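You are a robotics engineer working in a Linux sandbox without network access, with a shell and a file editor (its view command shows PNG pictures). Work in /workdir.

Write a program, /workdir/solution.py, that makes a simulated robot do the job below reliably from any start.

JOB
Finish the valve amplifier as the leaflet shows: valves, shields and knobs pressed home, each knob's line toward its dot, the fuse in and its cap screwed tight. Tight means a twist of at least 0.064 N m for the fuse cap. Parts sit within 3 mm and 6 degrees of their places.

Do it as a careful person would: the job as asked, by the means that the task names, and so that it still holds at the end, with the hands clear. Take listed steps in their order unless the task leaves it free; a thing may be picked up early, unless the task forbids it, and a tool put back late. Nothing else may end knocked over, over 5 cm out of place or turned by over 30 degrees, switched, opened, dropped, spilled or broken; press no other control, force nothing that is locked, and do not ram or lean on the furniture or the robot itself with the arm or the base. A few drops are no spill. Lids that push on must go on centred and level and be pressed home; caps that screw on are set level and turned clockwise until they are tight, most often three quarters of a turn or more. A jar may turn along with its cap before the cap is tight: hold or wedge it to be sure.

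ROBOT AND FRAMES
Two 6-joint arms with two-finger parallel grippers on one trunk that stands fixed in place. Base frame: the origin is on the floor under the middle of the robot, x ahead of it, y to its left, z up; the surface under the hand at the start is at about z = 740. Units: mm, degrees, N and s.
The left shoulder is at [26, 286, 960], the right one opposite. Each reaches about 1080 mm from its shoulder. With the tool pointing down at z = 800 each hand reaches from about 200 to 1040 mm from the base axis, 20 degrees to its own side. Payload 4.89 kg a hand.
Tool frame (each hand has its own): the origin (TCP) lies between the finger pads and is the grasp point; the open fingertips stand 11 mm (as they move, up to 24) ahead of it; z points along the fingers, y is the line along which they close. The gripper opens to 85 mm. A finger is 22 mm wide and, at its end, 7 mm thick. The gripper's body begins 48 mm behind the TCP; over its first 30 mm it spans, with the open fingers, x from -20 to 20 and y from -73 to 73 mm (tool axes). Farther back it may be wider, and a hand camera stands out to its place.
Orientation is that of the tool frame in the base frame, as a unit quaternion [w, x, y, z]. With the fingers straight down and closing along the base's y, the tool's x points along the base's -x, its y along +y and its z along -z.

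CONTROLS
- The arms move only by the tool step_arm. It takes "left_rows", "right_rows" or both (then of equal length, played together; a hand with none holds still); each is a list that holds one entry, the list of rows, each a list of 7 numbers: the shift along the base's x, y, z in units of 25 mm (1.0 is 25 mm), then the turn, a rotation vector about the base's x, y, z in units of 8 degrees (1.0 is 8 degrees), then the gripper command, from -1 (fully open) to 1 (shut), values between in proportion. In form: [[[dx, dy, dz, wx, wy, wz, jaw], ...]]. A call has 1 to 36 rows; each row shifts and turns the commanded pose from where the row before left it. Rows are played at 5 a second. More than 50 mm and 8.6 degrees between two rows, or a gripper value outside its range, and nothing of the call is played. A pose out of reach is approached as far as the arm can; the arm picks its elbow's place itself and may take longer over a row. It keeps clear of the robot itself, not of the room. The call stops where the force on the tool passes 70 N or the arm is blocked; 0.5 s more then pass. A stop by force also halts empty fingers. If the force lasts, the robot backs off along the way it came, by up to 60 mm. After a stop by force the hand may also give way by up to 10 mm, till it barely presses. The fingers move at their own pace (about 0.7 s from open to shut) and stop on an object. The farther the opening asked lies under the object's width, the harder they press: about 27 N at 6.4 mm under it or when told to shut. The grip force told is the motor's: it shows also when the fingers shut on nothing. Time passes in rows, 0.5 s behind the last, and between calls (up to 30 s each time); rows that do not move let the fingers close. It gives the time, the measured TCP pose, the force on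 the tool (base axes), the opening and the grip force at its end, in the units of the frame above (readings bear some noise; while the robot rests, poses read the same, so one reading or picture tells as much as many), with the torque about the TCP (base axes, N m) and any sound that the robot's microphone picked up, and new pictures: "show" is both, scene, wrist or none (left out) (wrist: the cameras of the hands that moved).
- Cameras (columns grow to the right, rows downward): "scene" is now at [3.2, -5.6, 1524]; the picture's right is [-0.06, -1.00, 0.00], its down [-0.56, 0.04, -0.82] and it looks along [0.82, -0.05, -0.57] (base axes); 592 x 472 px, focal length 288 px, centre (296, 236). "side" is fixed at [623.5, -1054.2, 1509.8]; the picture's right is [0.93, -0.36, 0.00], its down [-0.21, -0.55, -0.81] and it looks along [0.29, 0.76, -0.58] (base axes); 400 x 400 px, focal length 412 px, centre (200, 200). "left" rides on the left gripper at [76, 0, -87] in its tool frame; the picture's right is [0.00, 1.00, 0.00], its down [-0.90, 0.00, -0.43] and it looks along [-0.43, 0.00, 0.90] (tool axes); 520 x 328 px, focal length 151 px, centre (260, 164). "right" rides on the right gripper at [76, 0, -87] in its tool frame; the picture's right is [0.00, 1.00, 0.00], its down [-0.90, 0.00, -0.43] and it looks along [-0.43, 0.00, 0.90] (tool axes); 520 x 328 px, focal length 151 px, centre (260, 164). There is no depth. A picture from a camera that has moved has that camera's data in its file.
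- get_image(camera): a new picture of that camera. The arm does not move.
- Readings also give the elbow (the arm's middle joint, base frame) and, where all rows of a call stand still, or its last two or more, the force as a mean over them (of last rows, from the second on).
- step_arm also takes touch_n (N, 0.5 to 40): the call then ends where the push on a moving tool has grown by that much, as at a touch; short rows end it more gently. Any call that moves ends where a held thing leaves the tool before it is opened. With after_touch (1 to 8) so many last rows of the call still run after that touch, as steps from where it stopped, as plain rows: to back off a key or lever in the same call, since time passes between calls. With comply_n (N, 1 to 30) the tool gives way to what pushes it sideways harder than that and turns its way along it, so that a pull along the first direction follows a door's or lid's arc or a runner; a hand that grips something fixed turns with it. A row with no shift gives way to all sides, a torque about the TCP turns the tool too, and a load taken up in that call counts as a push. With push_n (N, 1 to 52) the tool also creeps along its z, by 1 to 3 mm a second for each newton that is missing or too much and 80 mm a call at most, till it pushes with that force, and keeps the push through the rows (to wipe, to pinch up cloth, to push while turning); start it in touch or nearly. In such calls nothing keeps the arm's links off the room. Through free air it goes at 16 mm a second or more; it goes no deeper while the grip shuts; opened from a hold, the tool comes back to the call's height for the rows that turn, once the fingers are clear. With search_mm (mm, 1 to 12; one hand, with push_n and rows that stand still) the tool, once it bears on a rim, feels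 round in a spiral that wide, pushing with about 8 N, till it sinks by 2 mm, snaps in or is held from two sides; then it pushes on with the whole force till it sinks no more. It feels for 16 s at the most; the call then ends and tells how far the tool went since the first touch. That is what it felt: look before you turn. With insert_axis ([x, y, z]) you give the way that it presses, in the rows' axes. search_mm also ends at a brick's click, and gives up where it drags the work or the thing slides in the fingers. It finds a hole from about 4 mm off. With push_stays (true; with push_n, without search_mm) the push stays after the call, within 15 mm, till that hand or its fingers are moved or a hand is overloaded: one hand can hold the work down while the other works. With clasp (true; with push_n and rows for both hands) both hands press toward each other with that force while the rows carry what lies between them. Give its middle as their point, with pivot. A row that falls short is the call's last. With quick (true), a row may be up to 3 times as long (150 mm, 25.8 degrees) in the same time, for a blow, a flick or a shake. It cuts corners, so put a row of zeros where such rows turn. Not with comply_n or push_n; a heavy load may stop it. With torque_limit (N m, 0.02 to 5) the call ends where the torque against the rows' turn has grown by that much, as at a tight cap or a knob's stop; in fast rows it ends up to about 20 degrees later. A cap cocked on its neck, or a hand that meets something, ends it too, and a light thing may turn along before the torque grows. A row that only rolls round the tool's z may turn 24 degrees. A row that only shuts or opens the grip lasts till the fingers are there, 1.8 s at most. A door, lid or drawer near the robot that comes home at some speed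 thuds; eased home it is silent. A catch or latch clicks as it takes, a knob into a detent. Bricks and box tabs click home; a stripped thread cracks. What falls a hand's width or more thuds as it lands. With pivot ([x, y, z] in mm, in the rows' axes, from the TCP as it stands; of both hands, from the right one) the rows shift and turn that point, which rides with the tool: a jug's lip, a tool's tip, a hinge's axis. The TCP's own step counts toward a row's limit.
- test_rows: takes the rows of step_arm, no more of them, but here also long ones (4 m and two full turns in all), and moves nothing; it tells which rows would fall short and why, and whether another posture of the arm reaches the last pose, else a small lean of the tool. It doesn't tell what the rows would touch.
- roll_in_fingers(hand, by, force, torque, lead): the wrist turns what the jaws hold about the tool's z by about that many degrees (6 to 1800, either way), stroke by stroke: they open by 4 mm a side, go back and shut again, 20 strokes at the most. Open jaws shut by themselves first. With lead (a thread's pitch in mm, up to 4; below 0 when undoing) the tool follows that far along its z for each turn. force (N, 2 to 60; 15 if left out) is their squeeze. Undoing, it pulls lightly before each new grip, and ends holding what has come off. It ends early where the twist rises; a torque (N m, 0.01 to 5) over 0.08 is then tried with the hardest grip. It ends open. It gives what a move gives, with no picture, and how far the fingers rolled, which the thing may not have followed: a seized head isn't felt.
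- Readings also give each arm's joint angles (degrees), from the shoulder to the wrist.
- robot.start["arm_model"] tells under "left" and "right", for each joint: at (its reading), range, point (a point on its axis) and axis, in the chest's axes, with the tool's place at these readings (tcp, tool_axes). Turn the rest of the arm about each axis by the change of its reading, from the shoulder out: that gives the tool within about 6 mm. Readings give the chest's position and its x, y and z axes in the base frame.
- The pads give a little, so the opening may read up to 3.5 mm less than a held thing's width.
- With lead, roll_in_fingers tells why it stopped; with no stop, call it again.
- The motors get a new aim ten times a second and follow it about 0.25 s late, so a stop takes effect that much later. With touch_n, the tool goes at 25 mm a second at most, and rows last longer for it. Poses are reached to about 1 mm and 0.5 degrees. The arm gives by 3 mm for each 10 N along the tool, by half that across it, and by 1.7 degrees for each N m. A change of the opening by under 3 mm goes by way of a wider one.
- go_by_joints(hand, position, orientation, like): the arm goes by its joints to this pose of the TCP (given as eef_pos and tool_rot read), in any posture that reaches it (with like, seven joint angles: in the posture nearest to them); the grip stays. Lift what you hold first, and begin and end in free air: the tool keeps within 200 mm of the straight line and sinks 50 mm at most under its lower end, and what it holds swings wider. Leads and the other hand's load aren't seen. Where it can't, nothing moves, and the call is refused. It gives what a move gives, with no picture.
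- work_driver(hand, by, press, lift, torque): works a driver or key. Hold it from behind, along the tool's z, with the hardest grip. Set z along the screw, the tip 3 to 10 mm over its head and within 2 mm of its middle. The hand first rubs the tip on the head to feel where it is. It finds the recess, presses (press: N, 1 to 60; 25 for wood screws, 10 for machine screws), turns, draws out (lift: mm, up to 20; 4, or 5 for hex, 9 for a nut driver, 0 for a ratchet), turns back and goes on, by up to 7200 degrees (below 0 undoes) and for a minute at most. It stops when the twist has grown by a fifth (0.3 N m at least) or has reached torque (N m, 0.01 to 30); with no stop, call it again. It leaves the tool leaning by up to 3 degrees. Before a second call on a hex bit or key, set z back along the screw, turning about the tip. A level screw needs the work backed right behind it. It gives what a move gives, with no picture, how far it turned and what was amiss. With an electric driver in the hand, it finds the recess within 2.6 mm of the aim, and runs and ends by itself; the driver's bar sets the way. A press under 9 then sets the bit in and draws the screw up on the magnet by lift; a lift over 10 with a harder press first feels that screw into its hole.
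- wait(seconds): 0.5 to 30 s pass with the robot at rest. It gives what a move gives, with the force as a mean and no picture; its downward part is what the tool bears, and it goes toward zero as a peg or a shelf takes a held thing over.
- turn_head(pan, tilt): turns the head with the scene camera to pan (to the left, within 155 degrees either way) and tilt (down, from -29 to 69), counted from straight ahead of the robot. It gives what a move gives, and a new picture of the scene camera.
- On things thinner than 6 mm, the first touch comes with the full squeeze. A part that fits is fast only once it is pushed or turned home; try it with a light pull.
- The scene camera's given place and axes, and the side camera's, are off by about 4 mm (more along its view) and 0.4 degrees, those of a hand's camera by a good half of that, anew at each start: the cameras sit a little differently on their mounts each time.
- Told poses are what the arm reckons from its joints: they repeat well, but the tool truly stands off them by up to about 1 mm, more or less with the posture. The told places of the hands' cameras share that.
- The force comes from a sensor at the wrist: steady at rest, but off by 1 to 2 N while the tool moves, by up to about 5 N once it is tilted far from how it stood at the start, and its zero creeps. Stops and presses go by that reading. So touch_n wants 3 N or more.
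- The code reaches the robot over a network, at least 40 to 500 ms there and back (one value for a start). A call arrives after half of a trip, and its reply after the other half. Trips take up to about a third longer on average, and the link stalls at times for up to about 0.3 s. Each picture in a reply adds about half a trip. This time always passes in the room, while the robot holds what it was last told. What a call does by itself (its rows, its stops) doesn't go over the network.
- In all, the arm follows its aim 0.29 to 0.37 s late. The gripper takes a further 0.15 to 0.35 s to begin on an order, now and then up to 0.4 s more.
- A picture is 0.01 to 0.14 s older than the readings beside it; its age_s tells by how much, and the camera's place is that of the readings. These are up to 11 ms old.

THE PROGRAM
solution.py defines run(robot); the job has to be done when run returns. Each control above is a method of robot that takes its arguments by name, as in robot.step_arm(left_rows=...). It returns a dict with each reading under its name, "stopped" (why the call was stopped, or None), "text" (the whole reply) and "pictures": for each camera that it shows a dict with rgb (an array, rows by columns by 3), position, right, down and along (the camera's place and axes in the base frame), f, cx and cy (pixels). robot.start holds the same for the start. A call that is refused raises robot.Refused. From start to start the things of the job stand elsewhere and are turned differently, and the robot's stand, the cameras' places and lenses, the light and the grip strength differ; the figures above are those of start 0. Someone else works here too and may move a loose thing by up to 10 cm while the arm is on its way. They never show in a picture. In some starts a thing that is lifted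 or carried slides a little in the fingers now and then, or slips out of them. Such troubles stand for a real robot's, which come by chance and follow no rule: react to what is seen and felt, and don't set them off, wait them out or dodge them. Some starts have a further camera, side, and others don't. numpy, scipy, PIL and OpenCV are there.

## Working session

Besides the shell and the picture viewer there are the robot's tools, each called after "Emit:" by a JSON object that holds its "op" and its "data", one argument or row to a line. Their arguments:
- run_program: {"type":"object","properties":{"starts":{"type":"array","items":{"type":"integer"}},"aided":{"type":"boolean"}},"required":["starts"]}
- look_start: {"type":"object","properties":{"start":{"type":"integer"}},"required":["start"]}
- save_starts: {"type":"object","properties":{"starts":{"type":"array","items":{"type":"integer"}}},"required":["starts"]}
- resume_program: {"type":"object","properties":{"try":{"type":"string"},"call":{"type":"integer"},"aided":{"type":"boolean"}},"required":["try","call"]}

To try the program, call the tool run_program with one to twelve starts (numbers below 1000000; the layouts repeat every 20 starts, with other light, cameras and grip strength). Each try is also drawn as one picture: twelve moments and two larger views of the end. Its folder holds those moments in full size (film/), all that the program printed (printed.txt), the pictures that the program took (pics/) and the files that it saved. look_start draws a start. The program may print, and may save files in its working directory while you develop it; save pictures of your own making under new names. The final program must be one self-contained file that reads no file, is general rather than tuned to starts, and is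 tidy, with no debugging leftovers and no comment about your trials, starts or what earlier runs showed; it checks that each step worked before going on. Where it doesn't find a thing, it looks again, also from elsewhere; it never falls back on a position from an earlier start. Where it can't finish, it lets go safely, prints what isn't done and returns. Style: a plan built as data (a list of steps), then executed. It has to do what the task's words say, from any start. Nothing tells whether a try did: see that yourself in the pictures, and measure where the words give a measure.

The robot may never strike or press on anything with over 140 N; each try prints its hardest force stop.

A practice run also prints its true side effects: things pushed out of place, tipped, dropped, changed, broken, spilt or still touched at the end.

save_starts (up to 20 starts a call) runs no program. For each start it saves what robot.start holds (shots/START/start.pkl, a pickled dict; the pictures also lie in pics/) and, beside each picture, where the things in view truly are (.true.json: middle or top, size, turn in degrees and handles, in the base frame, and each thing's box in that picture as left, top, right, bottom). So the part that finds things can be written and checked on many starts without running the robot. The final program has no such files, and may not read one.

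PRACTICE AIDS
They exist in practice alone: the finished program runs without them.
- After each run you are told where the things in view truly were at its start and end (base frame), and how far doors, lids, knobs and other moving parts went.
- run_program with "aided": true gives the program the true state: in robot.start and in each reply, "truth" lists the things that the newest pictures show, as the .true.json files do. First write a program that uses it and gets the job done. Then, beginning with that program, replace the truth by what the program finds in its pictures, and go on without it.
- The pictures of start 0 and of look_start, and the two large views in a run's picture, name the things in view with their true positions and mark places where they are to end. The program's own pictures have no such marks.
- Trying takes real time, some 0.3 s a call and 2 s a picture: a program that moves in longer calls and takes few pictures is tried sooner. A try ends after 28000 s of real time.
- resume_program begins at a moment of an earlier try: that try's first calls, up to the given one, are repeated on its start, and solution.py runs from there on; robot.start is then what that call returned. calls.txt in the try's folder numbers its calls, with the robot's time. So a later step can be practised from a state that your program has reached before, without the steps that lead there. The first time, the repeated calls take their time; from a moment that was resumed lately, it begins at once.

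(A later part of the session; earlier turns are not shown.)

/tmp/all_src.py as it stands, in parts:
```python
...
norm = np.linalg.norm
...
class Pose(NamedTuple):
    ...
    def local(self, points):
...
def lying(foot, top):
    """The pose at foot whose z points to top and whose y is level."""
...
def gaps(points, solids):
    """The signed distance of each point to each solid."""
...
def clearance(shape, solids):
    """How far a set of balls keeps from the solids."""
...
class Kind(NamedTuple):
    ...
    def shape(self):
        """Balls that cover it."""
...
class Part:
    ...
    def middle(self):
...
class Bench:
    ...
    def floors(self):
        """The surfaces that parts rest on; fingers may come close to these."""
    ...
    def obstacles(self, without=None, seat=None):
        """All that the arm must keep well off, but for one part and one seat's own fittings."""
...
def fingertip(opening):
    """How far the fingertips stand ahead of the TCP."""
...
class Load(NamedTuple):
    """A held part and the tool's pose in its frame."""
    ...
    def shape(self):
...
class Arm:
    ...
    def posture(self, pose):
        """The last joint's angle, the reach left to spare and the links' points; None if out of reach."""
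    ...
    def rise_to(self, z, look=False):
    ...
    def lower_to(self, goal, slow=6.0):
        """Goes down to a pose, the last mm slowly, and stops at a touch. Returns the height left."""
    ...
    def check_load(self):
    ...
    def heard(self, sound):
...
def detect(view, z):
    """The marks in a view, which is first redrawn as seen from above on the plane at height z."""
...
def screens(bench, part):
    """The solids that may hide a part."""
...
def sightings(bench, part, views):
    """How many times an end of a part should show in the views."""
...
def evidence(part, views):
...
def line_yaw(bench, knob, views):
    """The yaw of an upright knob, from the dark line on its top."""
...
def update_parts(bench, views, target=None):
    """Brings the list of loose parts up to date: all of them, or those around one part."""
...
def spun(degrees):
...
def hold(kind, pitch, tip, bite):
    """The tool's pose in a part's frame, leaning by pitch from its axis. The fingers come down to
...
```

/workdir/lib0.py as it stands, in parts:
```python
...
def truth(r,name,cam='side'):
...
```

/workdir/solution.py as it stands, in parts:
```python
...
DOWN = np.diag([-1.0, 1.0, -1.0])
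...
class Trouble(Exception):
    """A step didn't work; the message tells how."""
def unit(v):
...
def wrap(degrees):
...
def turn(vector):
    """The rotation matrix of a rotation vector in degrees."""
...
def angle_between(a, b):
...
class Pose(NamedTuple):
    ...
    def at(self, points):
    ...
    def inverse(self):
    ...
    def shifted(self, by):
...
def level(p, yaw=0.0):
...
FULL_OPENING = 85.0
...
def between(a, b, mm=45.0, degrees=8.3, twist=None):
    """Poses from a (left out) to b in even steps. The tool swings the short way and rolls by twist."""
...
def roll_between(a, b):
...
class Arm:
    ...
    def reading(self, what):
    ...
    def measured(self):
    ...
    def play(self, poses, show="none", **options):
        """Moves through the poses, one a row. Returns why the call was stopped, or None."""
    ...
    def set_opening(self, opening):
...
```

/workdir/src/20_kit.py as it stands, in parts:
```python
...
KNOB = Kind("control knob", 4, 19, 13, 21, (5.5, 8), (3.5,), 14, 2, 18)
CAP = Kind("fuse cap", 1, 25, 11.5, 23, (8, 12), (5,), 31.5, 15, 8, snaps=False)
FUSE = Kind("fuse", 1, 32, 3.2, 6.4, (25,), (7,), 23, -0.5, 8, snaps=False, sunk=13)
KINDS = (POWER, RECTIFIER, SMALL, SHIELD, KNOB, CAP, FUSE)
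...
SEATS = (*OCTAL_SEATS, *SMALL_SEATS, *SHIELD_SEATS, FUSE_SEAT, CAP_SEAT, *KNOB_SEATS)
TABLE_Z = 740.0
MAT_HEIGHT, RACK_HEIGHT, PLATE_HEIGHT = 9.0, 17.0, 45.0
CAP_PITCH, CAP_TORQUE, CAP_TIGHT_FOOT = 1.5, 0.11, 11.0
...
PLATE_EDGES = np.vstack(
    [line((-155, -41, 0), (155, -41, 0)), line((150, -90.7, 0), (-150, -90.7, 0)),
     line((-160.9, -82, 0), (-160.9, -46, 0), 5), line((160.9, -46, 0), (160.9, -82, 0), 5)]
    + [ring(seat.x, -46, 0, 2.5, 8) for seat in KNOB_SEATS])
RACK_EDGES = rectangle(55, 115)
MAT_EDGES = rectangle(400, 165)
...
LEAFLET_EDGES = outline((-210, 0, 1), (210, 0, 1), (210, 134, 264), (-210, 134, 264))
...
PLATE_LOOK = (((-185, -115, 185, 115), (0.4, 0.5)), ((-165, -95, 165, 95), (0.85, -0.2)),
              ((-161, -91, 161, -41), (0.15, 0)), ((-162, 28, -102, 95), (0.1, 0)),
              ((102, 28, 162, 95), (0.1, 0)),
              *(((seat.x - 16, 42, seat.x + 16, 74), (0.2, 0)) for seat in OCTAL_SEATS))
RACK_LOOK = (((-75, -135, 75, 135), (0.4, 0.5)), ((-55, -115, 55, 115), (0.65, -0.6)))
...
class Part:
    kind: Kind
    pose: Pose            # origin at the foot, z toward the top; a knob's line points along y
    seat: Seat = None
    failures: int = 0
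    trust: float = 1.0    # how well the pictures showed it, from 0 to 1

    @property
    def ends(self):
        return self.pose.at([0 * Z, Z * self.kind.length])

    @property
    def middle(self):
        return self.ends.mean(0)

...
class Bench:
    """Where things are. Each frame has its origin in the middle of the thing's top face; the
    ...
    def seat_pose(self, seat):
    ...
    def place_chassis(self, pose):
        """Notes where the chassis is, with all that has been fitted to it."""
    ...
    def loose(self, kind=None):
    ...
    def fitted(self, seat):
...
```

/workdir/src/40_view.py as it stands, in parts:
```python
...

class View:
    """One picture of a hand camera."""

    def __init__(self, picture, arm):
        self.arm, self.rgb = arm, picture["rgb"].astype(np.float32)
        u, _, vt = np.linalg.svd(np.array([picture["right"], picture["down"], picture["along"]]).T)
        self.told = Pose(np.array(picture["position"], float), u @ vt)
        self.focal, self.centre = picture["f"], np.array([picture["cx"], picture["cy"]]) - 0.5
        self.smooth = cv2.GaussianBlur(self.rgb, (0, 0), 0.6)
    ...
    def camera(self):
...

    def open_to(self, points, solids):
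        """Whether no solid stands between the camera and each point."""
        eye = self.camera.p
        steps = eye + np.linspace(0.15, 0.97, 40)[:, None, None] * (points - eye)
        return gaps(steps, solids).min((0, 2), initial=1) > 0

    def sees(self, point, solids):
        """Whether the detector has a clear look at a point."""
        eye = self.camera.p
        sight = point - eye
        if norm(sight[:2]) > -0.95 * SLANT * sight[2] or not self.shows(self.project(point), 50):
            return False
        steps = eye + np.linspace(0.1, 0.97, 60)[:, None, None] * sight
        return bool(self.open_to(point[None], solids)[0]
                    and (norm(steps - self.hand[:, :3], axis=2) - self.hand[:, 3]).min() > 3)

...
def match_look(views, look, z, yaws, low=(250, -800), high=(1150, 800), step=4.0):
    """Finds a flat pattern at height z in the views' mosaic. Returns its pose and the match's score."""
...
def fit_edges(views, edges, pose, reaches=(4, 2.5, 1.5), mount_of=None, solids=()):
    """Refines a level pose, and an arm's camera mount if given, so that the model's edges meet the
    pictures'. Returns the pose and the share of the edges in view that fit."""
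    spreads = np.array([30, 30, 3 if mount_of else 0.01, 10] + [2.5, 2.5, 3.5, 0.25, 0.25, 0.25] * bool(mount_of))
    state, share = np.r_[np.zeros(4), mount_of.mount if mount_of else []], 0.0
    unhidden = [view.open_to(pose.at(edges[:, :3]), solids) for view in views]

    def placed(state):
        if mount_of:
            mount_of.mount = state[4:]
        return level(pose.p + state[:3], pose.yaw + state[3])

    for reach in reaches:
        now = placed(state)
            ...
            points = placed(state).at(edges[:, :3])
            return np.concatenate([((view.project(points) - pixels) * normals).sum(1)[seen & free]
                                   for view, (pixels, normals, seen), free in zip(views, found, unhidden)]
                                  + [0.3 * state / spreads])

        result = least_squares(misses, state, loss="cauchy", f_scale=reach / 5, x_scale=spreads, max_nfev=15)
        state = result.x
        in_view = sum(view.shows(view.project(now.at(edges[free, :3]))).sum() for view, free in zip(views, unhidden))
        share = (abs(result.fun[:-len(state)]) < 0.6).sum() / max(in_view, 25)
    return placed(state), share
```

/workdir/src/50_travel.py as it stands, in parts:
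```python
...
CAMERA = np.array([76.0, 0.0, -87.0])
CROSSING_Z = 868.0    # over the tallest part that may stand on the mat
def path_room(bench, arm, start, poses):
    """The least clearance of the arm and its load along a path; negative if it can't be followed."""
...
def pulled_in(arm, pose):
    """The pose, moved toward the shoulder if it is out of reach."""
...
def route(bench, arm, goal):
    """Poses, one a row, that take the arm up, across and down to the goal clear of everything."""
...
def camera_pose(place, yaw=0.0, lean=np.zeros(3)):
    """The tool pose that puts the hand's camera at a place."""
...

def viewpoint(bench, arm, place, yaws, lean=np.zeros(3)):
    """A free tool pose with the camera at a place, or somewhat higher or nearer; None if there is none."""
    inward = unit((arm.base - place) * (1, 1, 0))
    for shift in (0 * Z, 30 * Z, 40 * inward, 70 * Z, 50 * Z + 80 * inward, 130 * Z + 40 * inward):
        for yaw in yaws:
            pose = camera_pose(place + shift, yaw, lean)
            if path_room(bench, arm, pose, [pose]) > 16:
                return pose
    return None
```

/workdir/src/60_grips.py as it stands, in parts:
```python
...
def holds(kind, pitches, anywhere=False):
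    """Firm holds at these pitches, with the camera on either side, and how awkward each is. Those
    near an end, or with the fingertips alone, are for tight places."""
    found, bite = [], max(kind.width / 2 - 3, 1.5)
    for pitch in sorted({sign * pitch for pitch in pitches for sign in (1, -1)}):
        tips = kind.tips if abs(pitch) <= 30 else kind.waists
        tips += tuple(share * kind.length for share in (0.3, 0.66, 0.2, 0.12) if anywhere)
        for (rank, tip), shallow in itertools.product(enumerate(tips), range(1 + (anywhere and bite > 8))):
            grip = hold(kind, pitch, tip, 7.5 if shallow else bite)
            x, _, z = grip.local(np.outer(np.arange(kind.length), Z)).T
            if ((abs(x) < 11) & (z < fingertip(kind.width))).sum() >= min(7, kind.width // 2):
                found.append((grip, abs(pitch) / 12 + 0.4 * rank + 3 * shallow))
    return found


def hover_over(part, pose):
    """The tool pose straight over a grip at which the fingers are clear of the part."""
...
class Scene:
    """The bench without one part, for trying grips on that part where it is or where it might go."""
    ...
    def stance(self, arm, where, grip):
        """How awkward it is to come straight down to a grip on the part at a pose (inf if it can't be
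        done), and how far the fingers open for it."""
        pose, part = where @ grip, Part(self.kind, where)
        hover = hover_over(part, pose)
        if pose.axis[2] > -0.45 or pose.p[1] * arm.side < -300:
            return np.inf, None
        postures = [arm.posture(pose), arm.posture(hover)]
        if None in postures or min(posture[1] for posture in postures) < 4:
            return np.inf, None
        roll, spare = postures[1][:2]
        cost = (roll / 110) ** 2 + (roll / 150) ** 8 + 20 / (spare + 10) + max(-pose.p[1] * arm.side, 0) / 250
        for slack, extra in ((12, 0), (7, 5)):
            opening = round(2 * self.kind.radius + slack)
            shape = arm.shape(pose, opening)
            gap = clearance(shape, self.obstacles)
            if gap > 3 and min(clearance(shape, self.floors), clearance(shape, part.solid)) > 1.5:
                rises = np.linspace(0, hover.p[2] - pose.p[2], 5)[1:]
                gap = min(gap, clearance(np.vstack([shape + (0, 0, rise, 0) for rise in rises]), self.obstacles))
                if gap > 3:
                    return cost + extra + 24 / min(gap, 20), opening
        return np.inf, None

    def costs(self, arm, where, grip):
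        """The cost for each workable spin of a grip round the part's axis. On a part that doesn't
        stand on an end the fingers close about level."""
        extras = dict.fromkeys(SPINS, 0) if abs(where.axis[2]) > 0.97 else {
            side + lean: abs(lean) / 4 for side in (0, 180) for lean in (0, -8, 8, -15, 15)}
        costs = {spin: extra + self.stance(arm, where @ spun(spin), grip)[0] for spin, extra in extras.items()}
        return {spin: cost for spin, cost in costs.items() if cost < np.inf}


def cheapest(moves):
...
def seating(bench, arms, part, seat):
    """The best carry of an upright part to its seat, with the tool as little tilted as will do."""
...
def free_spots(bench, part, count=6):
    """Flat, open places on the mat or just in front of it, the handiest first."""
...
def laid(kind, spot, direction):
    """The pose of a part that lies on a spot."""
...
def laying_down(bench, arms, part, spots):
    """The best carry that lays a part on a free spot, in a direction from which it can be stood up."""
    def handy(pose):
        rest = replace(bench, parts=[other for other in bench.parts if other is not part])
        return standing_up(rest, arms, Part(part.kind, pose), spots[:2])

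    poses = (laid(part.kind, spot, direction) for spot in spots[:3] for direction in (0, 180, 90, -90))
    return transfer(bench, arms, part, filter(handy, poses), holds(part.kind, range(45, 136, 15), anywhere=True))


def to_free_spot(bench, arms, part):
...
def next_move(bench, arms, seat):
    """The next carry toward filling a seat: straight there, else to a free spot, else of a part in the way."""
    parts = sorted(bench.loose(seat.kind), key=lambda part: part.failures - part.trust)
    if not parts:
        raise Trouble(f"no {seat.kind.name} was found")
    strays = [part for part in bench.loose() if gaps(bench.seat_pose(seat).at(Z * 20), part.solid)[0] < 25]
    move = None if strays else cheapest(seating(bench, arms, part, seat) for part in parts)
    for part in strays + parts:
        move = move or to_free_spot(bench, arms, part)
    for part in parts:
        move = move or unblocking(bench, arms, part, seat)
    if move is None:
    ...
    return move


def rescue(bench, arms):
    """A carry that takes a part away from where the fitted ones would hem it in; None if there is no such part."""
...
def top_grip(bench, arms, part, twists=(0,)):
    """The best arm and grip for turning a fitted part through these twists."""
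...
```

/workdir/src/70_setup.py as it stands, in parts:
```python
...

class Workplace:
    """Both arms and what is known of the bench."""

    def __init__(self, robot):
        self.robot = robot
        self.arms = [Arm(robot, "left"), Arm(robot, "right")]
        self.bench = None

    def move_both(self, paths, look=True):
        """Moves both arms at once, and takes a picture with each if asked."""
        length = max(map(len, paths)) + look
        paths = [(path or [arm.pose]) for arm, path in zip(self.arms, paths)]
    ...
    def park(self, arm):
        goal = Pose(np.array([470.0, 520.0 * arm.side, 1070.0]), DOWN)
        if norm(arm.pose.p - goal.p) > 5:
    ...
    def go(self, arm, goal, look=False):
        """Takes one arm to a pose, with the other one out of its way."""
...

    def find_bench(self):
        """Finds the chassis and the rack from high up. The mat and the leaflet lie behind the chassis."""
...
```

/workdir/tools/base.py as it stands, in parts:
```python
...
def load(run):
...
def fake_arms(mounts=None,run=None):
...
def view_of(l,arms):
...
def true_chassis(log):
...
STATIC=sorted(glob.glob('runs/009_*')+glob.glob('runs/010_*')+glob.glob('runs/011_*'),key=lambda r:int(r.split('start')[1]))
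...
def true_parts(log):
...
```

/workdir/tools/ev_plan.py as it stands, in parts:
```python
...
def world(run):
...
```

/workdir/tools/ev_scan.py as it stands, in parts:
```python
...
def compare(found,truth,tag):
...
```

```bash
cd /workdir && python3 - <<'E'
exec(open('/workdir/tools/ev_plan.py').read().split("if __name__")[0])
b,arms=world([r for r in STATIC if r.endswith('t38')][0]); p=min(b.parts,key=lambda p:norm(p.middle[:2]-(881,223))); b.parts=[p]
ob=b.obstacles(p); fl=b.floors(); rng=np.random.default_rng(0); res=[]
for i in range(40000):
    pit=rng.uniform(45,152)*rng.choice([-1,1]); lean=rng.uniform(-35,35); tip=rng.uniform(2,60); bite=rng.uniform(4,13); op=rng.choice([36,39])
    g=hold(p.kind,pit,tip,bite); x,_,z=g.local(np.outer(np.arange(12,p.kind.length-8),Z)).T
    c=((abs(x)<11)&(z<fingertip(30))).sum()
    if c<8: continue
    pose=p.pose@spun(lean+180*(pit>0))@g
    for arm in arms:
        sh=arm.shape(pose,op)
        if sh is None: continue
        f=clearance(sh,fl); o=clearance(sh,ob)
        res.append((min(f+1.5,o),arm.name,round(pit),round(lean),round(tip),round(bite,1),op,c,round(f,1),round(o,1),round(arm.posture(pose)[0])))
for r in sorted(res)[::-1][:14]: print(r[1:])
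E
```

```text
('left', -132, -19, 14, 4.4, np.int64(36), np.int64(8), 3.4, 5.0, 12)
('left', 141, -16, 18, 4.6, np.int64(36), np.int64(9), 4.1, 4.0, -167)
('left', 136, -16, 15, 4.8, np.int64(39), np.int64(8), 3.9, 3.8, -168)
('left', -115, -23, 11, 4.0, np.int64(39), np.int64(9), 2.1, 3.8, 6)
('left', 133, -18, 15, 5.3, np.int64(36), np.int64(9), 3.0, 3.5, -168)
('left', 129, -21, 18, 4.4, np.int64(36), np.int64(9), 2.5, 3.5, -168)
('left', -104, -23, 37, 4.1, np.int64(36), np.int64(18), 1.9, 3.6, 2)
('left', 129, -19, 15, 4.2, np.int64(36), np.int64(9), 3.5, 3.3, -169)
('left', -133, -19, 13, 6.1, np.int64(39), np.int64(8), 1.8, 4.1, 12)
('left', 131, -23, 20, 4.2, np.int64(39), np.int64(9), 1.8, 3.6, -167)
('left', 137, -20, 16, 5.5, np.int64(39), np.int64(10), 1.8, 4.6, -166)
('left', 135, -18, 14, 6.3, np.int64(39), np.int64(9), 1.7, 3.8, -168)
('left', 139, -13, 16, 4.5, np.int64(39), np.int64(8), 5.8, 3.2, -170)
('left', -131, -16, 11, 7.2, np.int64(39), np.int64(8), 1.9, 3.2, 10)
```

```bash
cd /workdir && python3 - <<'E'
def sub(p,a,b):
    s=open(p).read(); assert s.count(a)==1,(p,a,s.count(a)); open(p,'w').write(s.replace(a,b))
p='src/60_grips.py'
sub(p,'7.5 if shallow else bite','5 if shallow else bite')
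sub(p,'3 * shallow','8 * shallow')
sub(p,'(0, -8, 8, -15, 15)','(0, -8, 8, -16, 16, -21, 21)')
sub(p,'((12, 0), (7, 5))','((12, 0), (7, 4), (4, 9))')
sub(p,'if gap > 3 and min(','if gap > 2.5 and min(')
sub(p,'                if gap > 3:','                if gap > 2.5:')
sub(p,'clearance(shape, part.solid)) > 1.5','clearance(shape, part.solid) + 1) > 1.5')
sub(p,'range(45, 136, 15)','(45, 60, 75, 90, 105, 120, 130)')
E
export OPENBLAS_NUM_THREADS=1; timeout 550 python3 tools/ev_plan.py 0 23 21 31 33 > /tmp/e0 2>&1 & timeout 550 python3 tools/ev_plan.py 1 38 39 24 > /tmp/e1 2>&1; wait; cat /tmp/e0 /tmp/e1
```

```text
21 19s/11 | _Pl75:13 >Pl52:7
23 27s/9 >Kr0:3 | _Pl105:14 _Pl105:33 >Pl45:6 >Pl45:6 >Kr45:6
31 15s/8 | >Sr45:6 _Kr105:17 >Kr52:7
33 13s/5 | _Sr90:11 >Sl52:7
24 12s/4 | >Pl45:11 >Rl45:6 >Sr45:6 >Kr0:3
38 24s/12 | _Pl120:19 >Pl52:7 >Pl60:9 _Rl130:45 >Rl60:8 >Kr0:3
39 17s/8 | >Pl45:6 _Sr105:12 >Sr45:7 _Kr120:26 >Kr52:7
```

```bash
cd /workdir && python3 - <<'E'
def sub(p,a,b):
    s=open(p).read(); assert s.count(a)==1,(p,a,s.count(a)); open(p,'w').write(s.replace(a,b))
p='src/60_grips.py'
sub(p,'''    move = None if strays else cheapest(seating(bench, arms, part, seat) for part in parts)
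    for part in strays + parts:
        move = move or to_free_spot(bench, arms, part)
''','''    move = None if strays else cheapest(seating(bench, arms, part, seat) for part in parts)
    move = move or cheapest(to_free_spot(bench, arms, part) for part in strays or parts)
''')
sub('src/40_view.py','''share = (abs(result.fun[:-len(state)]) < 0.6).sum() / max(in_view, 25)''','''share = ((abs(result.fun[:-len(state)]) < 0.6).sum() + 5) / (in_view + 12)''')
s=open('src/50_travel.py').read()
s=s[:s.index('def viewpoint')]+'''def in_sight(pose, points, solids):
    """Whether the hand's camera, at a tool pose, would have a clear look at the points."""
    x, y, z = (pose.local(points) - CAMERA).T
    eye = pose.at(CAMERA)
    return bool(((x < 0.3 * z) & (-x < 0.52 * z) & (abs(y) < z)).all()
                and (norm((points - eye)[:, :2], axis=1) < eye[2] - points[:, 2]).all() and open_to(eye, points, solids).all())


def viewpoint(bench, arm, place, part=None, yaws=range(-135, 136, 45), leans=(0 * Y, -18 * Y, -35 * Y)):
    """A free tool pose with the camera near a place and the part, if any, in sight; None if there is none."""
    def awkwardness(option):
        *shift, yaw, lean = option
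        return norm(shift) + norm(lean) + 0.1 * abs(yaw) + 0.1 * abs(wrap(yaw - arm.pose.yaw - 180))

    steps = range(-120, 121, 30)
    if part:
        solids, ends = screens(bench, part), part.ends[int(part.upright):]
    for *shift, yaw, lean in sorted(itertools.product(steps, steps, (0, 30, 70, 130), yaws, leans), key=awkwardness):
        pose = camera_pose(place + shift, yaw, lean)
        if arm.posture(pose) and (not part or in_sight(pose, ends, solids)) and path_room(bench, arm, pose, [pose]) > 16:
            return pose
    return None


'''
open('src/50_travel.py','w').write(s)
s=open('src/40_view.py').read()
a=s.index('    def open_to('); b=s.index('    def sees(')
s=s[:a]+s[b:]
s=s.replace('class View:','''def open_to(eye, points, solids):
    """Whether no solid stands between an eye and each point."""
    steps = eye + np.linspace(0.15, 0.97, 40)[:, None, None] * (points - eye)
    return gaps(steps, solids).min((0, 2), initial=1) > 0


class View:''').replace('self.open_to(point[None], solids)','open_to(eye, point[None], solids)').replace('view.open_to(pose.at','open_to(view.camera.p, pose.at')
open('src/40_view.py','w').write(s)
s=open('src/70_setup.py').read()
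a=s.index('    def find_bench(self)')
s=s[:a]+'''    def look(self, arm, goal, z):
        """Goes to a pose, takes a picture and marks the parts in it, which are at about height z."""
        view = self.go(arm, goal, look=True)
        view.marks = detect(view, z)
        return view

    def find_bench(self):
        """Finds the chassis and the rack from high up. The mat and the leaflet lie behind the chassis."""
        self.move_both([between(arm.pose, Pose(np.r_[arm.pose.p[:2], 1100], DOWN)) for arm in self.arms], False)
        views = []
        for stations in (((620, 190), (790, 190)), ((800, 450), (520, 450), (500, 190))):
            for x, y in stations:
                views += self.move_both([between(arm.pose, Pose(np.array([x, y * arm.side, 1100.0]), DOWN))
                                         for arm in self.arms])
            chassis, score = match_look(views, PLATE_LOOK, TABLE_Z + MAT_HEIGHT + PLATE_HEIGHT, range(0, 360, 5))
            if score > 0.6:
                break
        else:
            raise Trouble("the chassis wasn't found")
        chassis, _ = fit_edges(views, PLATE_EDGES, chassis)
        mat = chassis @ level((0, 30, -PLATE_HEIGHT))
        self.bench = Bench(chassis, mat, mat @ level((0, 178, -MAT_HEIGHT)), find_rack(mat, views))

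    def calibrate(self, arm):
        """Measures how the camera sits on the hand, from turned and leaning views of the plate."""
        bench, views = self.bench, []
        for yaw, lean, aside in ((-80, 0 * X, 0), (0, 24 * X, 50), (0, -20 * Y, 0), (0, -24 * X, -50), (80, 0 * X, 0)):
            target = bench.chassis.at((0, -50, 0)) + Y * (40 * arm.side + aside)
            pose = viewpoint(bench, arm, target + turn(lean) @ Z * 195, yaws=[yaw], leans=[lean])
            if pose:
                views.append(self.go(arm, pose, look=True))
        chassis, share = fit_edges(views, PLATE_EDGES, bench.chassis, (12, 8, 5, 3, 2, 1.5), mount_of=arm)
        if share < 0.75:
            arm.mount = np.zeros(6)
            raise Trouble(f"the {arm.name} camera couldn't be calibrated")
        bench.chassis = chassis

    def scan(self):
        """Pictures of the whole bench, taken by both hands side by side, from other places each time."""
        bench, views = self.bench, []
        middle = bench.mat.p + next(self.scan_offsets)
        for arm in self.arms:
            self.go(arm, viewpoint(bench, arm, middle + (-215, 280 * arm.side - 180, 0), yaws=[0]) or arm.pose)
            arm.opening = FULL_OPENING
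        for row, x in enumerate((-215, -45, 125)):
            for y in (-180, 0, 180)[::-1 if row % 2 else 1]:
                goals = [viewpoint(bench, arm, middle + (x, y + 280 * arm.side, 0), yaws=[0]) for arm in self.arms]
                views += self.move_both([route(bench, arm, goal) if goal else [arm.pose]
                                         for arm, goal in zip(self.arms, goals)])
        for view in views:
            view.marks = detect(view, bench.mat.p[2] + 25)
        return views

    def refit_chassis(self, views, reaches=(4, 2.5, 1.5)):
        """Measures the chassis' place anew if the views show it well. Returns how well they did."""
        bench = self.bench
        pose, share = fit_edges(views, PLATE_EDGES, bench.chassis, reaches, solids=bench.obstacles()[2:])
        if share > 0.65:
            bench.place_chassis(pose)
        return share

    def refit_bench(self, views):
        bench = self.bench
        if self.refit_chassis(views) < 0.4:
            found, score = match_look(views, PLATE_LOOK, bench.chassis.p[2], range(0, 360, 5))
            if score > 0.5:
                bench.place_chassis(found)
                self.refit_chassis(views, (8, 5, 3, 2, 1.5))
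        bench.rack = find_rack(bench.mat, views)
        for name, edges, offsets in (("mat", MAT_EDGES, [0]), ("rack", RACK_EDGES, [0]),
                                     ("leaflet", LEAFLET_EDGES, range(-50, 51, 10))):
            pose, share = max((fit_edges(views, edges, getattr(bench, name) @ level(X * by), (6, 3, 1.5))
                               for by in offsets), key=lambda fit: fit[1])
            if share > 0.3:
                setattr(bench, name, pose)

    def survey(self):
        """Finds everything on the bench; looks again from elsewhere while parts are missing."""
        bench, views = self.bench, []
        for _ in range(2):
            views += self.scan()
            self.refit_bench(views)
            update_parts(bench, views)
            if all(sum(part.kind is kind for part in bench.parts) >= kind.count for kind in KINDS):
                break
        for part in bench.loose():
            if part in bench.parts and (not part.upright or part.trust < 0.4):
                self.inspect(self.arms[int(part.middle[1] < 0)], part)

    def views_of(self, arm, part, z, offsets):
        """Pictures of a part with the camera at height z and at these level offsets from it."""
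        views = []
        for offset in sorted(offsets, key=lambda offset: offset @ (part.middle - arm.pose.p)):
            pose = viewpoint(self.bench, arm, np.r_[part.middle[:2], z] + offset, part)
            if pose:
                views.append(self.look(arm, pose, part.middle[2]))
        if not views:
            raise Trouble(f"the {part.kind.name} can't be looked at")
        return views

    def inspect(self, arm, part):
        """Measures a loose part and its neighbours anew: from over the tallest things, and then, if it
        doesn't stand, closely and from both ends."""
        views = self.views_of(arm, part, CROSSING_Z + 117, (-55 * Y, 55 * Y))
        update_parts(self.bench, views, part)
        if part in self.bench.parts and not part.upright:
            along = unit(part.pose.axis * (1, 1, 0)) * (60 + part.kind.length / 3)
            views += self.views_of(arm, part, part.summit + 135, (-along, 0 * X, along))
            update_parts(self.bench, views, part)
        return views


'''
s=s.replace('''class Workplace:
    """Both arms and what is known of the bench."""
''','''def find_rack(mat, views):
    yaws = mat.yaw + np.arange(-90, 90, 5)
    return match_look(views, RACK_LOOK, mat.p[2] + RACK_HEIGHT, yaws, mat.p[:2] - 560, mat.p[:2] + 560)[0]


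class Workplace:
    """Both arms and what is known of the bench: moving about and looking."""
''')
s=s.replace('''        self.bench = None
''','''        self.bench = None
        self.scan_offsets = itertools.cycle([(0, 0, 285), (-85, 90, 255), (60, -90, 255), (-130, -120, 300)])
''')
s=s.replace('[470.0, 520.0 * arm.side, 1070.0]','[440.0, 550.0 * arm.side, 1080.0]').replace('max(map(len, paths)) + look','max(map(len, paths)) + 1')
open('src/70_setup.py','w').write(s)
sub('src/20_kit.py','''    failures: int = 0
''','''    failures: int = 0
    finished: bool = False
''')
E
cat > src/80_work.py <<'E'
# -------------------------------------------------------------------------------- doing the work


class Fitter(Workplace):
    """Handles the parts."""

    def open_for(self, arm, part, grip):
        """The opening with which the fingers pass the part and all around it."""
        return Scene(self.bench, part, part.seat).stance(arm, part.pose, grip)[1]

    def close_on(self, arm, part, grip):
        """From over a part, comes down and shuts the fingers. If they don't get it, opens and goes back up."""
        pose, opening = part.pose @ grip, arm.opening
        arm.move(between(arm.pose, hover_over(part, pose)))
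        if arm.lower_to(pose) < 3:
            arm.set_opening(0)
            if arm.holds(part.kind):
                return True
            arm.set_opening(opening)
        arm.rise_to(hover_over(part, pose).p[2])
        part.failures += 1
        return False

    def pick_up(self, move, views):
        """Takes a part, unless a last look shows that it isn't where the views had it."""
        arm, part = move.arm, move.part
        arm.opening, before = self.open_for(arm, part, move.grip), replace(part)
        view = self.look(arm, hover_over(part, part.pose @ move.grip), part.middle[2])
        if evidence(part, [view]) < 0.08 * sightings(self.bench, part, [view]) and part.failures < 2:
            part.failures += 1
            return False
        update_parts(self.bench, views + [view], part)
        if part not in self.bench.parts or part.upright != before.upright or norm(part.ends - before.ends) > 12:
            return False
        if self.open_for(arm, part, move.grip) is None or abs(roll_between(before.pose, part.pose)) > 25:
            part.pose = before.pose
        if not self.close_on(arm, part, move.grip):
            return False
        arm.load = Load(part, part.pose.inverse() @ arm.pose)
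        arm.rise_to(hover_over(part, arm.pose).p[2])
        return True

    def let_go(self, arm, pose, seat=None):
        """Opens the fingers on the part, which is now at a pose, and rises clear of it. Returns a picture."""
        (part, grip), arm.load = arm.load, None
        part.pose, part.seat, part.failures = pose, seat, 0
        arm.set_opening(self.open_for(arm, part, grip) or 2 * part.kind.radius + 5)
        if not part.upright:
            part.pose = lying(*part.ends)
        elif part.kind is not KNOB:
            part.pose = level(pose.p)
        view = arm.rise_to(hover_over(part, arm.pose).p[2], look=True)
        view.marks = detect(view, part.middle[2])
        return view

    def set_down(self, arm, goal):
        place = goal @ arm.load.grip
        self.go(arm, place.shifted(Z * 28))
        arm.lower_to(place.shifted(-Z * 7), slow=14)
        self.let_go(arm, goal)

    def put_away(self, arm):
        """Sets a held part down on a free spot, standing if the grip allows it."""
        part, grip = arm.load
        scene, spots = Scene(self.bench, part), free_spots(self.bench, part)
        for goal in [*map(level, spots), *(laid(part.kind, spot, way) for spot in spots for way in (0, 90, 180, 270))]:
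            if costs := scene.costs(arm, goal, grip):
                return self.set_down(arm, goal @ spun(min(costs, key=costs.get)))
        raise Trouble(f"there is no place to put the {part.kind.name} down")

    def press(self, arm, force, search):
        """Presses straight down, feeling for a hole. Returns whether something snapped home."""
        arm.play([arm.pose] * 5, push_n=force, search_mm=search, insert_axis=[0, 0, -1])
        return arm.heard("snap")

    def insert(self, move):
        """Brings the held part over its seat, feels it in and presses it home."""
        arm, kind, seat = move.arm, move.part.kind, move.seat

        def home():
            return level(self.bench.seat_pose(seat).p, move.goal.yaw)

        def place(height):
            return (home() @ arm.load.grip).shifted(Z * height)

        depth = kind.entry - kind.home
        if self.refit_chassis([self.go(arm, place(depth + 22), look=True)]) < 0.2:
            raise Trouble("the chassis isn't where it was")
        for search in (4, 6, 8):
            arm.move(between(arm.pose, place(depth + 22)))
            arm.lower_to(place(depth + 3), slow=0)
            snapped = self.press(arm, kind.push, search)
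            arm.check_load()
            miss = arm.pose.p - place(0).p
            if snapped or (miss[2] < min(depth / 2, 6) and norm(miss[:2]) < 6):
                break
            arm.rise_to(place(depth + 22).p[2])
        else:
            raise Trouble(f"the {seat.name} doesn't go in")
        view = self.let_go(arm, home(), seat)
        self.confirm(arm, move.part, view)
        if kind.snaps and not snapped:
            self.press_top(move.part)

    def confirm(self, arm, part, view):
        """Checks in the pictures that a part sits in its seat."""
        if evidence(part, [view]) < 0.3:
            views = self.views_of(arm, part, part.summit + 135, (-55 * Y, 55 * Y))
            self.refit_chassis(views)
            if evidence(part, views) < 0.2:
                self.bench.parts.remove(part)
                raise Trouble(f"the {part.seat.name} isn't in its place")

    def press_top(self, part):
        """Presses a fitted part home with the shut fingers, and checks its height."""
        move = top_grip(self.bench, self.arms, part)
        arm, top = move.arm, Pose(part.ends[1] + Z * fingertip(0), (part.pose @ move.grip).R)
        self.go(arm, top.shifted(Z * 30))
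        arm.set_opening(0)
        arm.lower_to(top.shifted(-Z * 4), slow=14)
        arm.play([arm.pose] * 8, push_n=part.kind.push)
        height, snapped = arm.measured().p[2] - top.p[2], arm.heard("snap")
        arm.pose = arm.measured()
        arm.rise_to(top.p[2] + 30)
        if not snapped and abs(height) > 3:
            self.bench.parts.remove(part)
            raise Trouble(f"the {part.seat.name} stands {height:.0f} mm off its height")

    def carry(self, choose):
        """Looks at the part of the next carry and, if the carry is still the best, makes it. Returns
        whether there was one."""
        move, seen = choose(), {}
        while move and move.part not in seen and len(seen) < 5:
            seen[move.part] = self.inspect(move.arm, move.part)
            move = choose()
        if move and move.part in seen and self.pick_up(move, seen[move.part]):
            if move.seat:
                self.insert(move)
            else:
                self.set_down(move.arm, move.goal)
        return move is not None

    def make_room(self):
        for _ in range(6):
            if not self.carry(lambda: rescue(self.bench, self.arms)):
                return

    def fit(self, seat):
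        for _ in range(8):
            if not self.bench.fitted(seat):
                self.carry(lambda: next_move(self.bench, self.arms, seat))
        if not self.bench.fitted(seat):
            raise Trouble(f"the {seat.kind.name} couldn't be picked up")

    def grip_fitted(self, part, twists):
        """Shuts a hand on a fitted part, with room to turn it through these twists."""
        move = top_grip(self.bench, self.arms, part, twists)
        arm = move.arm
        self.go(arm, hover_over(part, part.pose @ move.grip))
        arm.set_opening(self.open_for(arm, part, move.grip))
        self.refit_chassis([arm.move([arm.pose], look=True)])
        if not self.close_on(arm, part, move.grip):
            raise Trouble(f"the {part.seat.name} couldn't be gripped")
        return arm

    def screw_tight(self, seat):
        """Turns the cap clockwise till the twist rises, and checks that it ran down its thread first."""
        cap = self.bench.fitted(seat)
        arm = self.grip_fitted(cap, (-60, -30, 0, 30, 60))
        rolled, tight = 0.0, False
        while not tight and rolled < 2500:
            arm.reply = self.robot.roll_in_fingers(hand=arm.name, by=540, force=15, torque=CAP_TORQUE, lead=CAP_PITCH)
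            rolled += abs(arm.reply["fingers rolled"])
            tight = "torque asked for" in (arm.reply["stopped"] or "")
            if arm.reply["stopped"] and not tight:
                break
        arm.pose, arm.opening = arm.measured(), arm.reading("opening")
        cap.pose = self.bench.chassis @ level((seat.x, seat.y, CAP_TIGHT_FOOT))
        arm.rise_to(hover_over(cap, arm.pose).p[2])
        if not tight or rolled < 270:
            raise Trouble(f"the cap isn't tight after {rolled:.0f} degrees")
        cap.finished = True

    def point_at_dot(self, seat):
        """Turns a knob till the pictures show its line toward its dot."""
        knob = self.bench.fitted(seat)
        arm = min(self.arms, key=lambda arm: norm(arm.pose.p - knob.middle))
        for _ in range(4):
            views = self.views_of(arm, knob, knob.summit + 125, (-30 * Y, 30 * Y))
            self.refit_chassis(views)
            knob.pose = level(knob.pose.p, line_yaw(self.bench, knob, views))
            miss = wrap(self.bench.chassis.yaw - knob.pose.yaw)
            if abs(miss) < 2.5:
                knob.finished = True
                return
            twist = np.clip(miss, -70, 70)
            arm = self.grip_fitted(knob, (0, twist / 2, twist))
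            arm.load = Load(knob, knob.pose.inverse() @ arm.pose)
            turned = knob.pose @ spun(twist)
            arm.move(between(arm.pose, turned @ arm.load.grip, degrees=4))
            self.let_go(arm, turned, seat)
        raise Trouble(f"the {seat.name} is {miss:.0f} degrees off its dot")

    def free_hands(self):
        """Puts down what a hand still holds, and lifts both hands over everything."""
        for arm in self.arms:
            arm.pose = arm.measured()
            if arm.load and arm.load.part.seat is None and arm.holds(arm.load.part.kind):
                arm.rise_to(max(arm.pose.p[2], self.bench.chassis.p[2] + 60))
                self.put_away(arm)
            elif arm.load and arm.load.part.seat is None:
                self.bench.parts.remove(arm.load.part)
            arm.load = None
            arm.set_opening(max(arm.opening, arm.reading("opening") + 6))
            arm.move(between(arm.pose, pulled_in(arm, arm.pose.shifted(Z * max(940 - arm.pose.p[2], 0))), 20))

    def clear_hands(self):
        for arm in sorted(self.arms, key=lambda arm: -arm.pose.p[1] * arm.side):
            self.park(arm)


E
cat > src/90_plan.py <<'E'
# ------------------------------------------------------------------------------------ the plan

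ATTEMPTS = 5


class Step(NamedTuple):
    goal: str
    action: Callable
    arguments: tuple = ()


def build_plan(fitter):
    plan = [Step("find the chassis", fitter.find_bench),
            *(Step(f"calibrate the {arm.name} camera", fitter.calibrate, (arm,)) for arm in fitter.arms),
            Step("find the parts", fitter.survey),
            Step("move parts that would get hemmed in", fitter.make_room)]
    for seat in SEATS:
        plan.append(Step(f"fit the {seat.name}", fitter.fit, (seat,)))
        if seat.kind is CAP:
            plan.append(Step("screw the fuse cap tight", fitter.screw_tight, (seat,)))
        if seat.kind is KNOB:
            plan.append(Step(f"turn the {seat.name} to its dot", fitter.point_at_dot, (seat,)))
    return plan + [Step("take the hands clear", fitter.clear_hands)]


def worked(robot, step):
    try:
        step.action(*step.arguments)
        return True
    except (Trouble, robot.Refused) as trouble:
        print(f"Couldn't {step.goal}: {trouble}.")
        return False


def run(robot):
    fitter = Fitter(robot)
    plan = build_plan(fitter)
    let_go, look_again = Step("let go", fitter.free_hands), Step("look again", fitter.survey)
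    for index, step in enumerate(plan):
        for _ in range(ATTEMPTS):
            if worked(robot, step):
                break
            if fitter.bench and worked(robot, let_go) and fitter.bench.parts:
                worked(robot, look_again)
        else:
            if fitter.bench:
                worked(robot, plan[-1])
            print("Not done:", "; ".join(step.goal for step in plan[index:]))
            return
    print("The amplifier is finished.")


E
cat > dev_log.py <<'E'
import pickle, time as _time, traceback
class Logged:
    """Development only: records pictures, replies and truth."""
    def __init__(s, robot):
        s._r = robot; s.start = robot.start; s.Refused = robot.Refused; s.log = []; s.calls = []; s.n = 0; s.tag = ''; s.t = 0; s.truth = robot.start.get('truth'); s.notes = []; s.f = None
    def note(s, *a): s.notes.append('%d %.0f ' % (s.n, s.t) + ' '.join(str(np.round(x, 1)) if isinstance(x, (np.ndarray, float, np.floating)) else str(x) for x in a))
    def __getattr__(s, name):
        f = getattr(s._r, name)
        def call(**kw):
            r = f(**kw); s.n += 1; s.t = r.get('time', s.t)
            read = {k: v for k, v in r.items() if k not in ('pictures', 'truth', 'text')}
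            extra = [l[:150] for l in r['text'].split('\n') if l and not l.startswith(('left_', 'right_', 'time', 'chest', 'head', 'left joints', 'right joints'))]
            s.calls.append((s.n, name, s.tag, {k: v for k, v in kw.items() if 'rows' not in k}, read, extra))
            if extra: s.note('   ', name, extra)
            for cam, p in (r.get('pictures') or {}).items():
                s.truth = r.get('truth')
                if cam in ('left', 'right'):
                    s.log.append(dict(tag=s.tag, cam=cam, call=s.n, pic=p, truth=r.get('truth'), read=read, state=s.state()))
            return r
        return call
    def state(s):
        f = s.f
        if not f or not f.bench: return None
        b = f.bench; held = {id(a.load.part): (a.name, tuple(a.load.grip)) for a in f.arms if a.load}
        return dict(bench={n: tuple(getattr(b, n)) for n in ('chassis', 'mat', 'rack', 'leaflet')}, mounts={a.name: a.mount.copy() for a in f.arms},
                    parts=[(KINDS.index(p.kind), tuple(p.pose), p.seat and p.seat.name, held.get(id(p)), p.trust) for p in b.parts])
    def save(s, **extra):
        pickle.dump(s.log, open('log.pkl', 'wb')); pickle.dump(dict(extra, calls=s.calls, state=s.state()), open('extra.pkl', 'wb')); open('notes.txt', 'w').write('\n'.join(s.notes) + '\n')
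BYNAME = {k.name: k for k in KINDS}; BYNAME['amplifier fuse'] = FUSE
E
cat > dev_main.py <<'E'
_run = run
def _err(robot, part):
    c = [t for t in robot.truth or [] if BYNAME.get(t['name']) is part.kind]
    if not c: return 'no truth'
    t = min(c, key=lambda t: norm(t['centre'] - part.middle))
    return 'err %s tilt %.0f/%.0f' % ((part.middle - t['centre']).round(1), part.tilt, t['tilt']) + (' yaw %.1f' % wrap(part.pose.yaw - t['yaw']) if part.kind is KNOB and part.upright else '')
def _wrap(robot, name, before=None, after=None, tag=True):
    f = getattr(Fitter, name)
    def g(self, *a, **k):
        robot.f = self; old = robot.tag
        if tag: robot.tag = name
        if before: robot.note(name, *before(self, *a))
        try:
            r = f(self, *a, **k)
        except Exception as e:
            robot.note(name, 'RAISED', repr(e)); raise
        finally: robot.tag = old
        if after: robot.note(name, '->', *after(self, r, *a))
        return r
    setattr(Fitter, name, g)
def _mv(m): return (m.arm.name, m.part.kind.name, m.part.middle, 'tilt', m.part.tilt, 'pitch', angle_between(-m.grip.axis, Z), 'cost', m.cost, m.seat.name if m.seat else m.goal.p)
def run(robot):
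    robot = Logged(robot); t0 = _time.time()
    _wrap(robot, 'find_bench'); _wrap(robot, 'scan'); _wrap(robot, 'calibrate', after=lambda s, r, a: (a.name, a.mount.round(2), s.bench.chassis.p, s.bench.chassis.yaw))
    _wrap(robot, 'survey', after=lambda s, r: (len(s.bench.parts), [(p.kind.name, p.middle.round().tolist(), round(p.tilt), round(p.trust, 2)) for p in s.bench.loose() if p.trust < .45 or not p.upright], s.bench.leaflet.p))
    _wrap(robot, 'inspect', after=lambda s, r, a, p: (p.kind.name, p in s.bench.parts, 'trust', round(p.trust, 2), _err(robot, p)))
    _wrap(robot, 'pick_up', before=lambda s, m, v: _mv(m), after=lambda s, r, m, v: (r, m.arm.reading('opening')))
    _wrap(robot, 'close_on', before=lambda s, a, p, g: (_err(robot, p), 'open', a.opening), after=lambda s, r, a, p, g: (r, a.reading('opening')), tag=False)
    _wrap(robot, 'set_down'); _wrap(robot, 'insert'); _wrap(robot, 'screw_tight'); _wrap(robot, 'press_top', before=lambda s, p: ()); _wrap(robot, 'free_hands', before=lambda s: ())
    _wrap(robot, 'point_at_dot', after=lambda s, r, seat: (_err(robot, s.bench.fitted(seat)), wrap(s.bench.fitted(seat).pose.yaw - s.bench.chassis.yaw)))
    _wrap(robot, 'press', after=lambda s, r, a, *x: (r, 'foot', s.bench.chassis.local((a.pose @ a.load.grip.inverse()).p)), tag=False)
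    _wrap(robot, 'let_go', after=lambda s, r, *x: ())
    _wrap(robot, 'refit_chassis', after=lambda s, r, *x: ('share', round(r, 2), s.bench.chassis.p, round(s.bench.chassis.yaw, 2)), tag=False)
    if TRUSTING:
        def confirm(self, arm, part, view):
            views = self.views_of(arm, part, part.summit + 135, (-55 * Y, 55 * Y))
            robot.note('confirm', evidence(part, [view]), evidence(part, views), _err(robot, part))
        Fitter.confirm = confirm
    _wrap(robot, 'confirm', before=lambda s, a, p, v: ('evidence', round(evidence(p, [v]), 2), _err(robot, p)))
    try: _run(robot)
    except Exception: robot.note(traceback.format_exc()); print(traceback.format_exc()[-600:])
    finally:
        robot.save(); print('t %.0f calls %d pics %d real %.0f' % (robot.t, robot.n, len(robot.log), _time.time() - t0))
E
cat > build.sh <<'E'
#!/bin/sh
# build.sh [dev [TRUSTING]] : src -> solution.py
cd /workdir; cat src/*.py > solution.py
[ "$1" = dev ] && { echo "TRUSTING = ${2:-0}"; cat dev_log.py dev_main.py; } >> solution.py
python3 -m py_compile solution.py && wc -l solution.py
E
chmod +x build.sh; ./build.sh dev 1
cat > tools/ev_bench.py <<'E'
exec(open('/workdir/tools/ev_scan.py').read().split("if __name__")[0])
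for run in STATIC[int(sys.argv[1])::2]:
    log,ex=load(run); arms=fake_arms(mounts,run); t0=time.time()
    w=Workplace.__new__(Workplace); ch=true_chassis(log); mat=ch@level((0,30,-45))
    vs=[view_of(l,arms) for l in log if l['tag']=='scan']
    w.bench=b=Bench(ch,mat,mat@level((0,178,-9)),mat); w.refit_bench(vs); t1=time.time()
    T={t['name']:t for l in log for t in l['truth']}
    le=[t for n,t in T.items() if 'leaf' in n or 'instr' in n][0]
    for v in vs: v.marks=detect(v,775)
    update_parts(b,vs)
    compare(b.parts,true_parts([l for l in log if l['tag']=='scan']),run[-2:]+' %.0fs %.0fs'%(t1-t0,time.time()-t1)+' leaf %s rack %s'%((b.leaflet.at((0,96.5,0))-le['centre'])[:2].round(),(b.rack.p-T['valve rack']['centre'])[:2].round()))
E
export OPENBLAS_NUM_THREADS=1; python3 tools/ev_bench.py 0 > /tmp/e0 2>&1 & python3 tools/ev_bench.py 1 > /tmp/e1 2>&1; wait; cat /tmp/e0 /tmp/e1
```

```text
2253 solution.py
20 2s 2s leaf [0. 3.] rack [ 0. -0.] 15 xy 1.1/2.4 
22 2s 2s leaf [2. 0.] rack [ 0. -0.] 15 xy 0.5/1.1 FALSE fuse [1033. -126.  742.] tilt 90; FALSE small valve [1157. -441.  768.] tilt 0
24 2s 2s leaf [ 3. -0.] rack [0. 0.] 15 xy 0.7/2.3 power valve t24 d[ 0.4 -1.9 -2.3] a5; rectifier valve t91 d[ 0.  -0.5 -0.8] a1; valve shield t90 d[ 2.3 -0.  -0.9] a0; control knob t35 d[ 0.   1.1 -0.1] a12; FALSE power valve [1063.  -12.  789.] tilt 0
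26 2s 2s leaf [1. 0.] rack [-0. -1.] 15 xy 1.1/1.6 
28 2s 2s leaf [ 0. -1.] rack [-1. -0.] 15 xy 1.0/2.3 FALSE small valve [957. -88. 767.] tilt 0
30 2s 2s leaf [-0. -1.] rack [-1. -0.] 15 xy 0.8/1.2 FALSE control knob [ 827. -725.  748.] tilt 0
32 2s 2s leaf [ 1. -0.] rack [-0. -0.] 15 xy 0.5/0.8 
34 2s 2s leaf [ 2. -1.] rack [ 0. -1.] 15 xy 1.2/1.8 
36 2s 2s leaf [ 1. -0.] rack [-0. -0.] 15 xy 1.0/2.3 power valve t91 d[-0.1  2.3 -1.1] a1; control knob t98 d[-1.7  1.5 -2.8] a84; control knob t98 d[ 0.1  0.5 -2. ] a7
38 2s 2s leaf [ 1. -1.] rack [-1. -1.] 15 xy 1.7/8.7 MISS power valve [748. 116. 764.] tilt 91; power valve t99 d[-8.7 -0.4  5.6] a12; rectifier valve t91 d[-0.1 -1.3 -0.7] a1; control knob t34 d[-0.3 -1.5  1. ] a9; FALSE control knob [ 826. -678.  748.] tilt 0
21 2s 2s leaf [ 1. -0.] rack [1. 0.] 15 xy 1.0/3.4 power valve t98 d[ 2.3 -2.5  5.6] a11
23 2s 2s leaf [0. 0.] rack [-1. -0.] 15 xy 1.0/1.9 MISS power valve [975. 177. 755.] tilt 91; power valve t99 d[ 1.5 -0.2 -2.5] a2; control knob t98 d[ 0.2 -1.9 -1.8] a24; FALSE power valve [964. 179. 768.] tilt 98
25 2s 2s leaf [ 2. -2.] rack [1. 0.] 15 xy 0.8/1.5 
27 2s 2s leaf [2. 0.] rack [-0. -0.] 15 xy 0.7/1.4 
29 2s 2s leaf [ 3. -0.] rack [1. 0.] 15 xy 1.1/2.2 valve shield t90 d[ 2.   0.3 -0.4] a1; FALSE power valve [1110. -429.  789.] tilt 0
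31 2s 2s leaf [ 1. -1.] rack [1. 0.] 15 xy 0.5/1.1 valve shield t90 d[ 0.5  0.9 -0.5] a1; control knob t98 d[-0.5  1.  -1.3] a18
33 2s 2s leaf [2. 0.] rack [1. 0.] 15 xy 0.7/2.2 valve shield t90 d[ 2.  -0.8 -1.7] a2
35 2s 2s leaf [ 0. -1.] rack [ 0. -1.] 15 xy 0.8/2.8 valve shield t90 d[ 2.3 -1.6 -2. ] a3
37 2s 2s leaf [ 2. -0.] rack [ 1. -0.] 15 xy 0.5/1.5 valve shield t90 d[ 1.  -1.1 -1.5] a1; FALSE power valve [1011.   37.  789.] tilt 0
39 2s 2s leaf [ 1. -0.] rack [ 0. -1.] 15 xy 0.8/3.8 MISS power valve [639. 450. 764.] tilt 91; valve shield t90 d[ 3.8  0.1 -0.5] a0; control knob t98 d[ 0.1  0.9 -1.4] a7
```

```bash
cd /workdir && python3 - <<'E'
s=open('dev_main.py').read()
s=s.replace("    if TRUSTING:\n","""    if TRUSTING == 2:
        cal = Fitter.calibrate
        def calibrate(self, arm):
            cal(self, arm); top = Pose(self.bench.chassis.at((45, -30, fingertip(0))), DOWN)
            self.go(arm, top.shifted(Z * 60)); arm.set_opening(0); arm.move(between(arm.pose, top.shifted(Z * 12)))
            arm.lower_to(top.shifted(-Z * 6), slow=14); robot.note('TOUCH', arm.name, arm.pose.p[2] - top.p[2], self.bench.chassis.p[2], arm.reading('ft_force'), arm.reading('opening'))
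            arm.rise_to(top.p[2] + 70); arm.set_opening(85)
        Fitter.calibrate = calibrate
    if TRUSTING:
""")
open('dev_main.py','w').write(s)
E
./build.sh dev 2; wc -l src/*.py; cp -r src src_old2
```

```text
2261 solution.py
   138 src/10_geometry.py
   201 src/20_kit.py
   169 src/30_arm.py
   132 src/40_view.py
    97 src/45_network.py
   157 src/48_parts.py
    87 src/50_travel.py
   215 src/60_grips.py
   157 src/70_setup.py
   221 src/80_work.py
    52 src/90_plan.py
   554 src/99_weights.py
  2180 total
```

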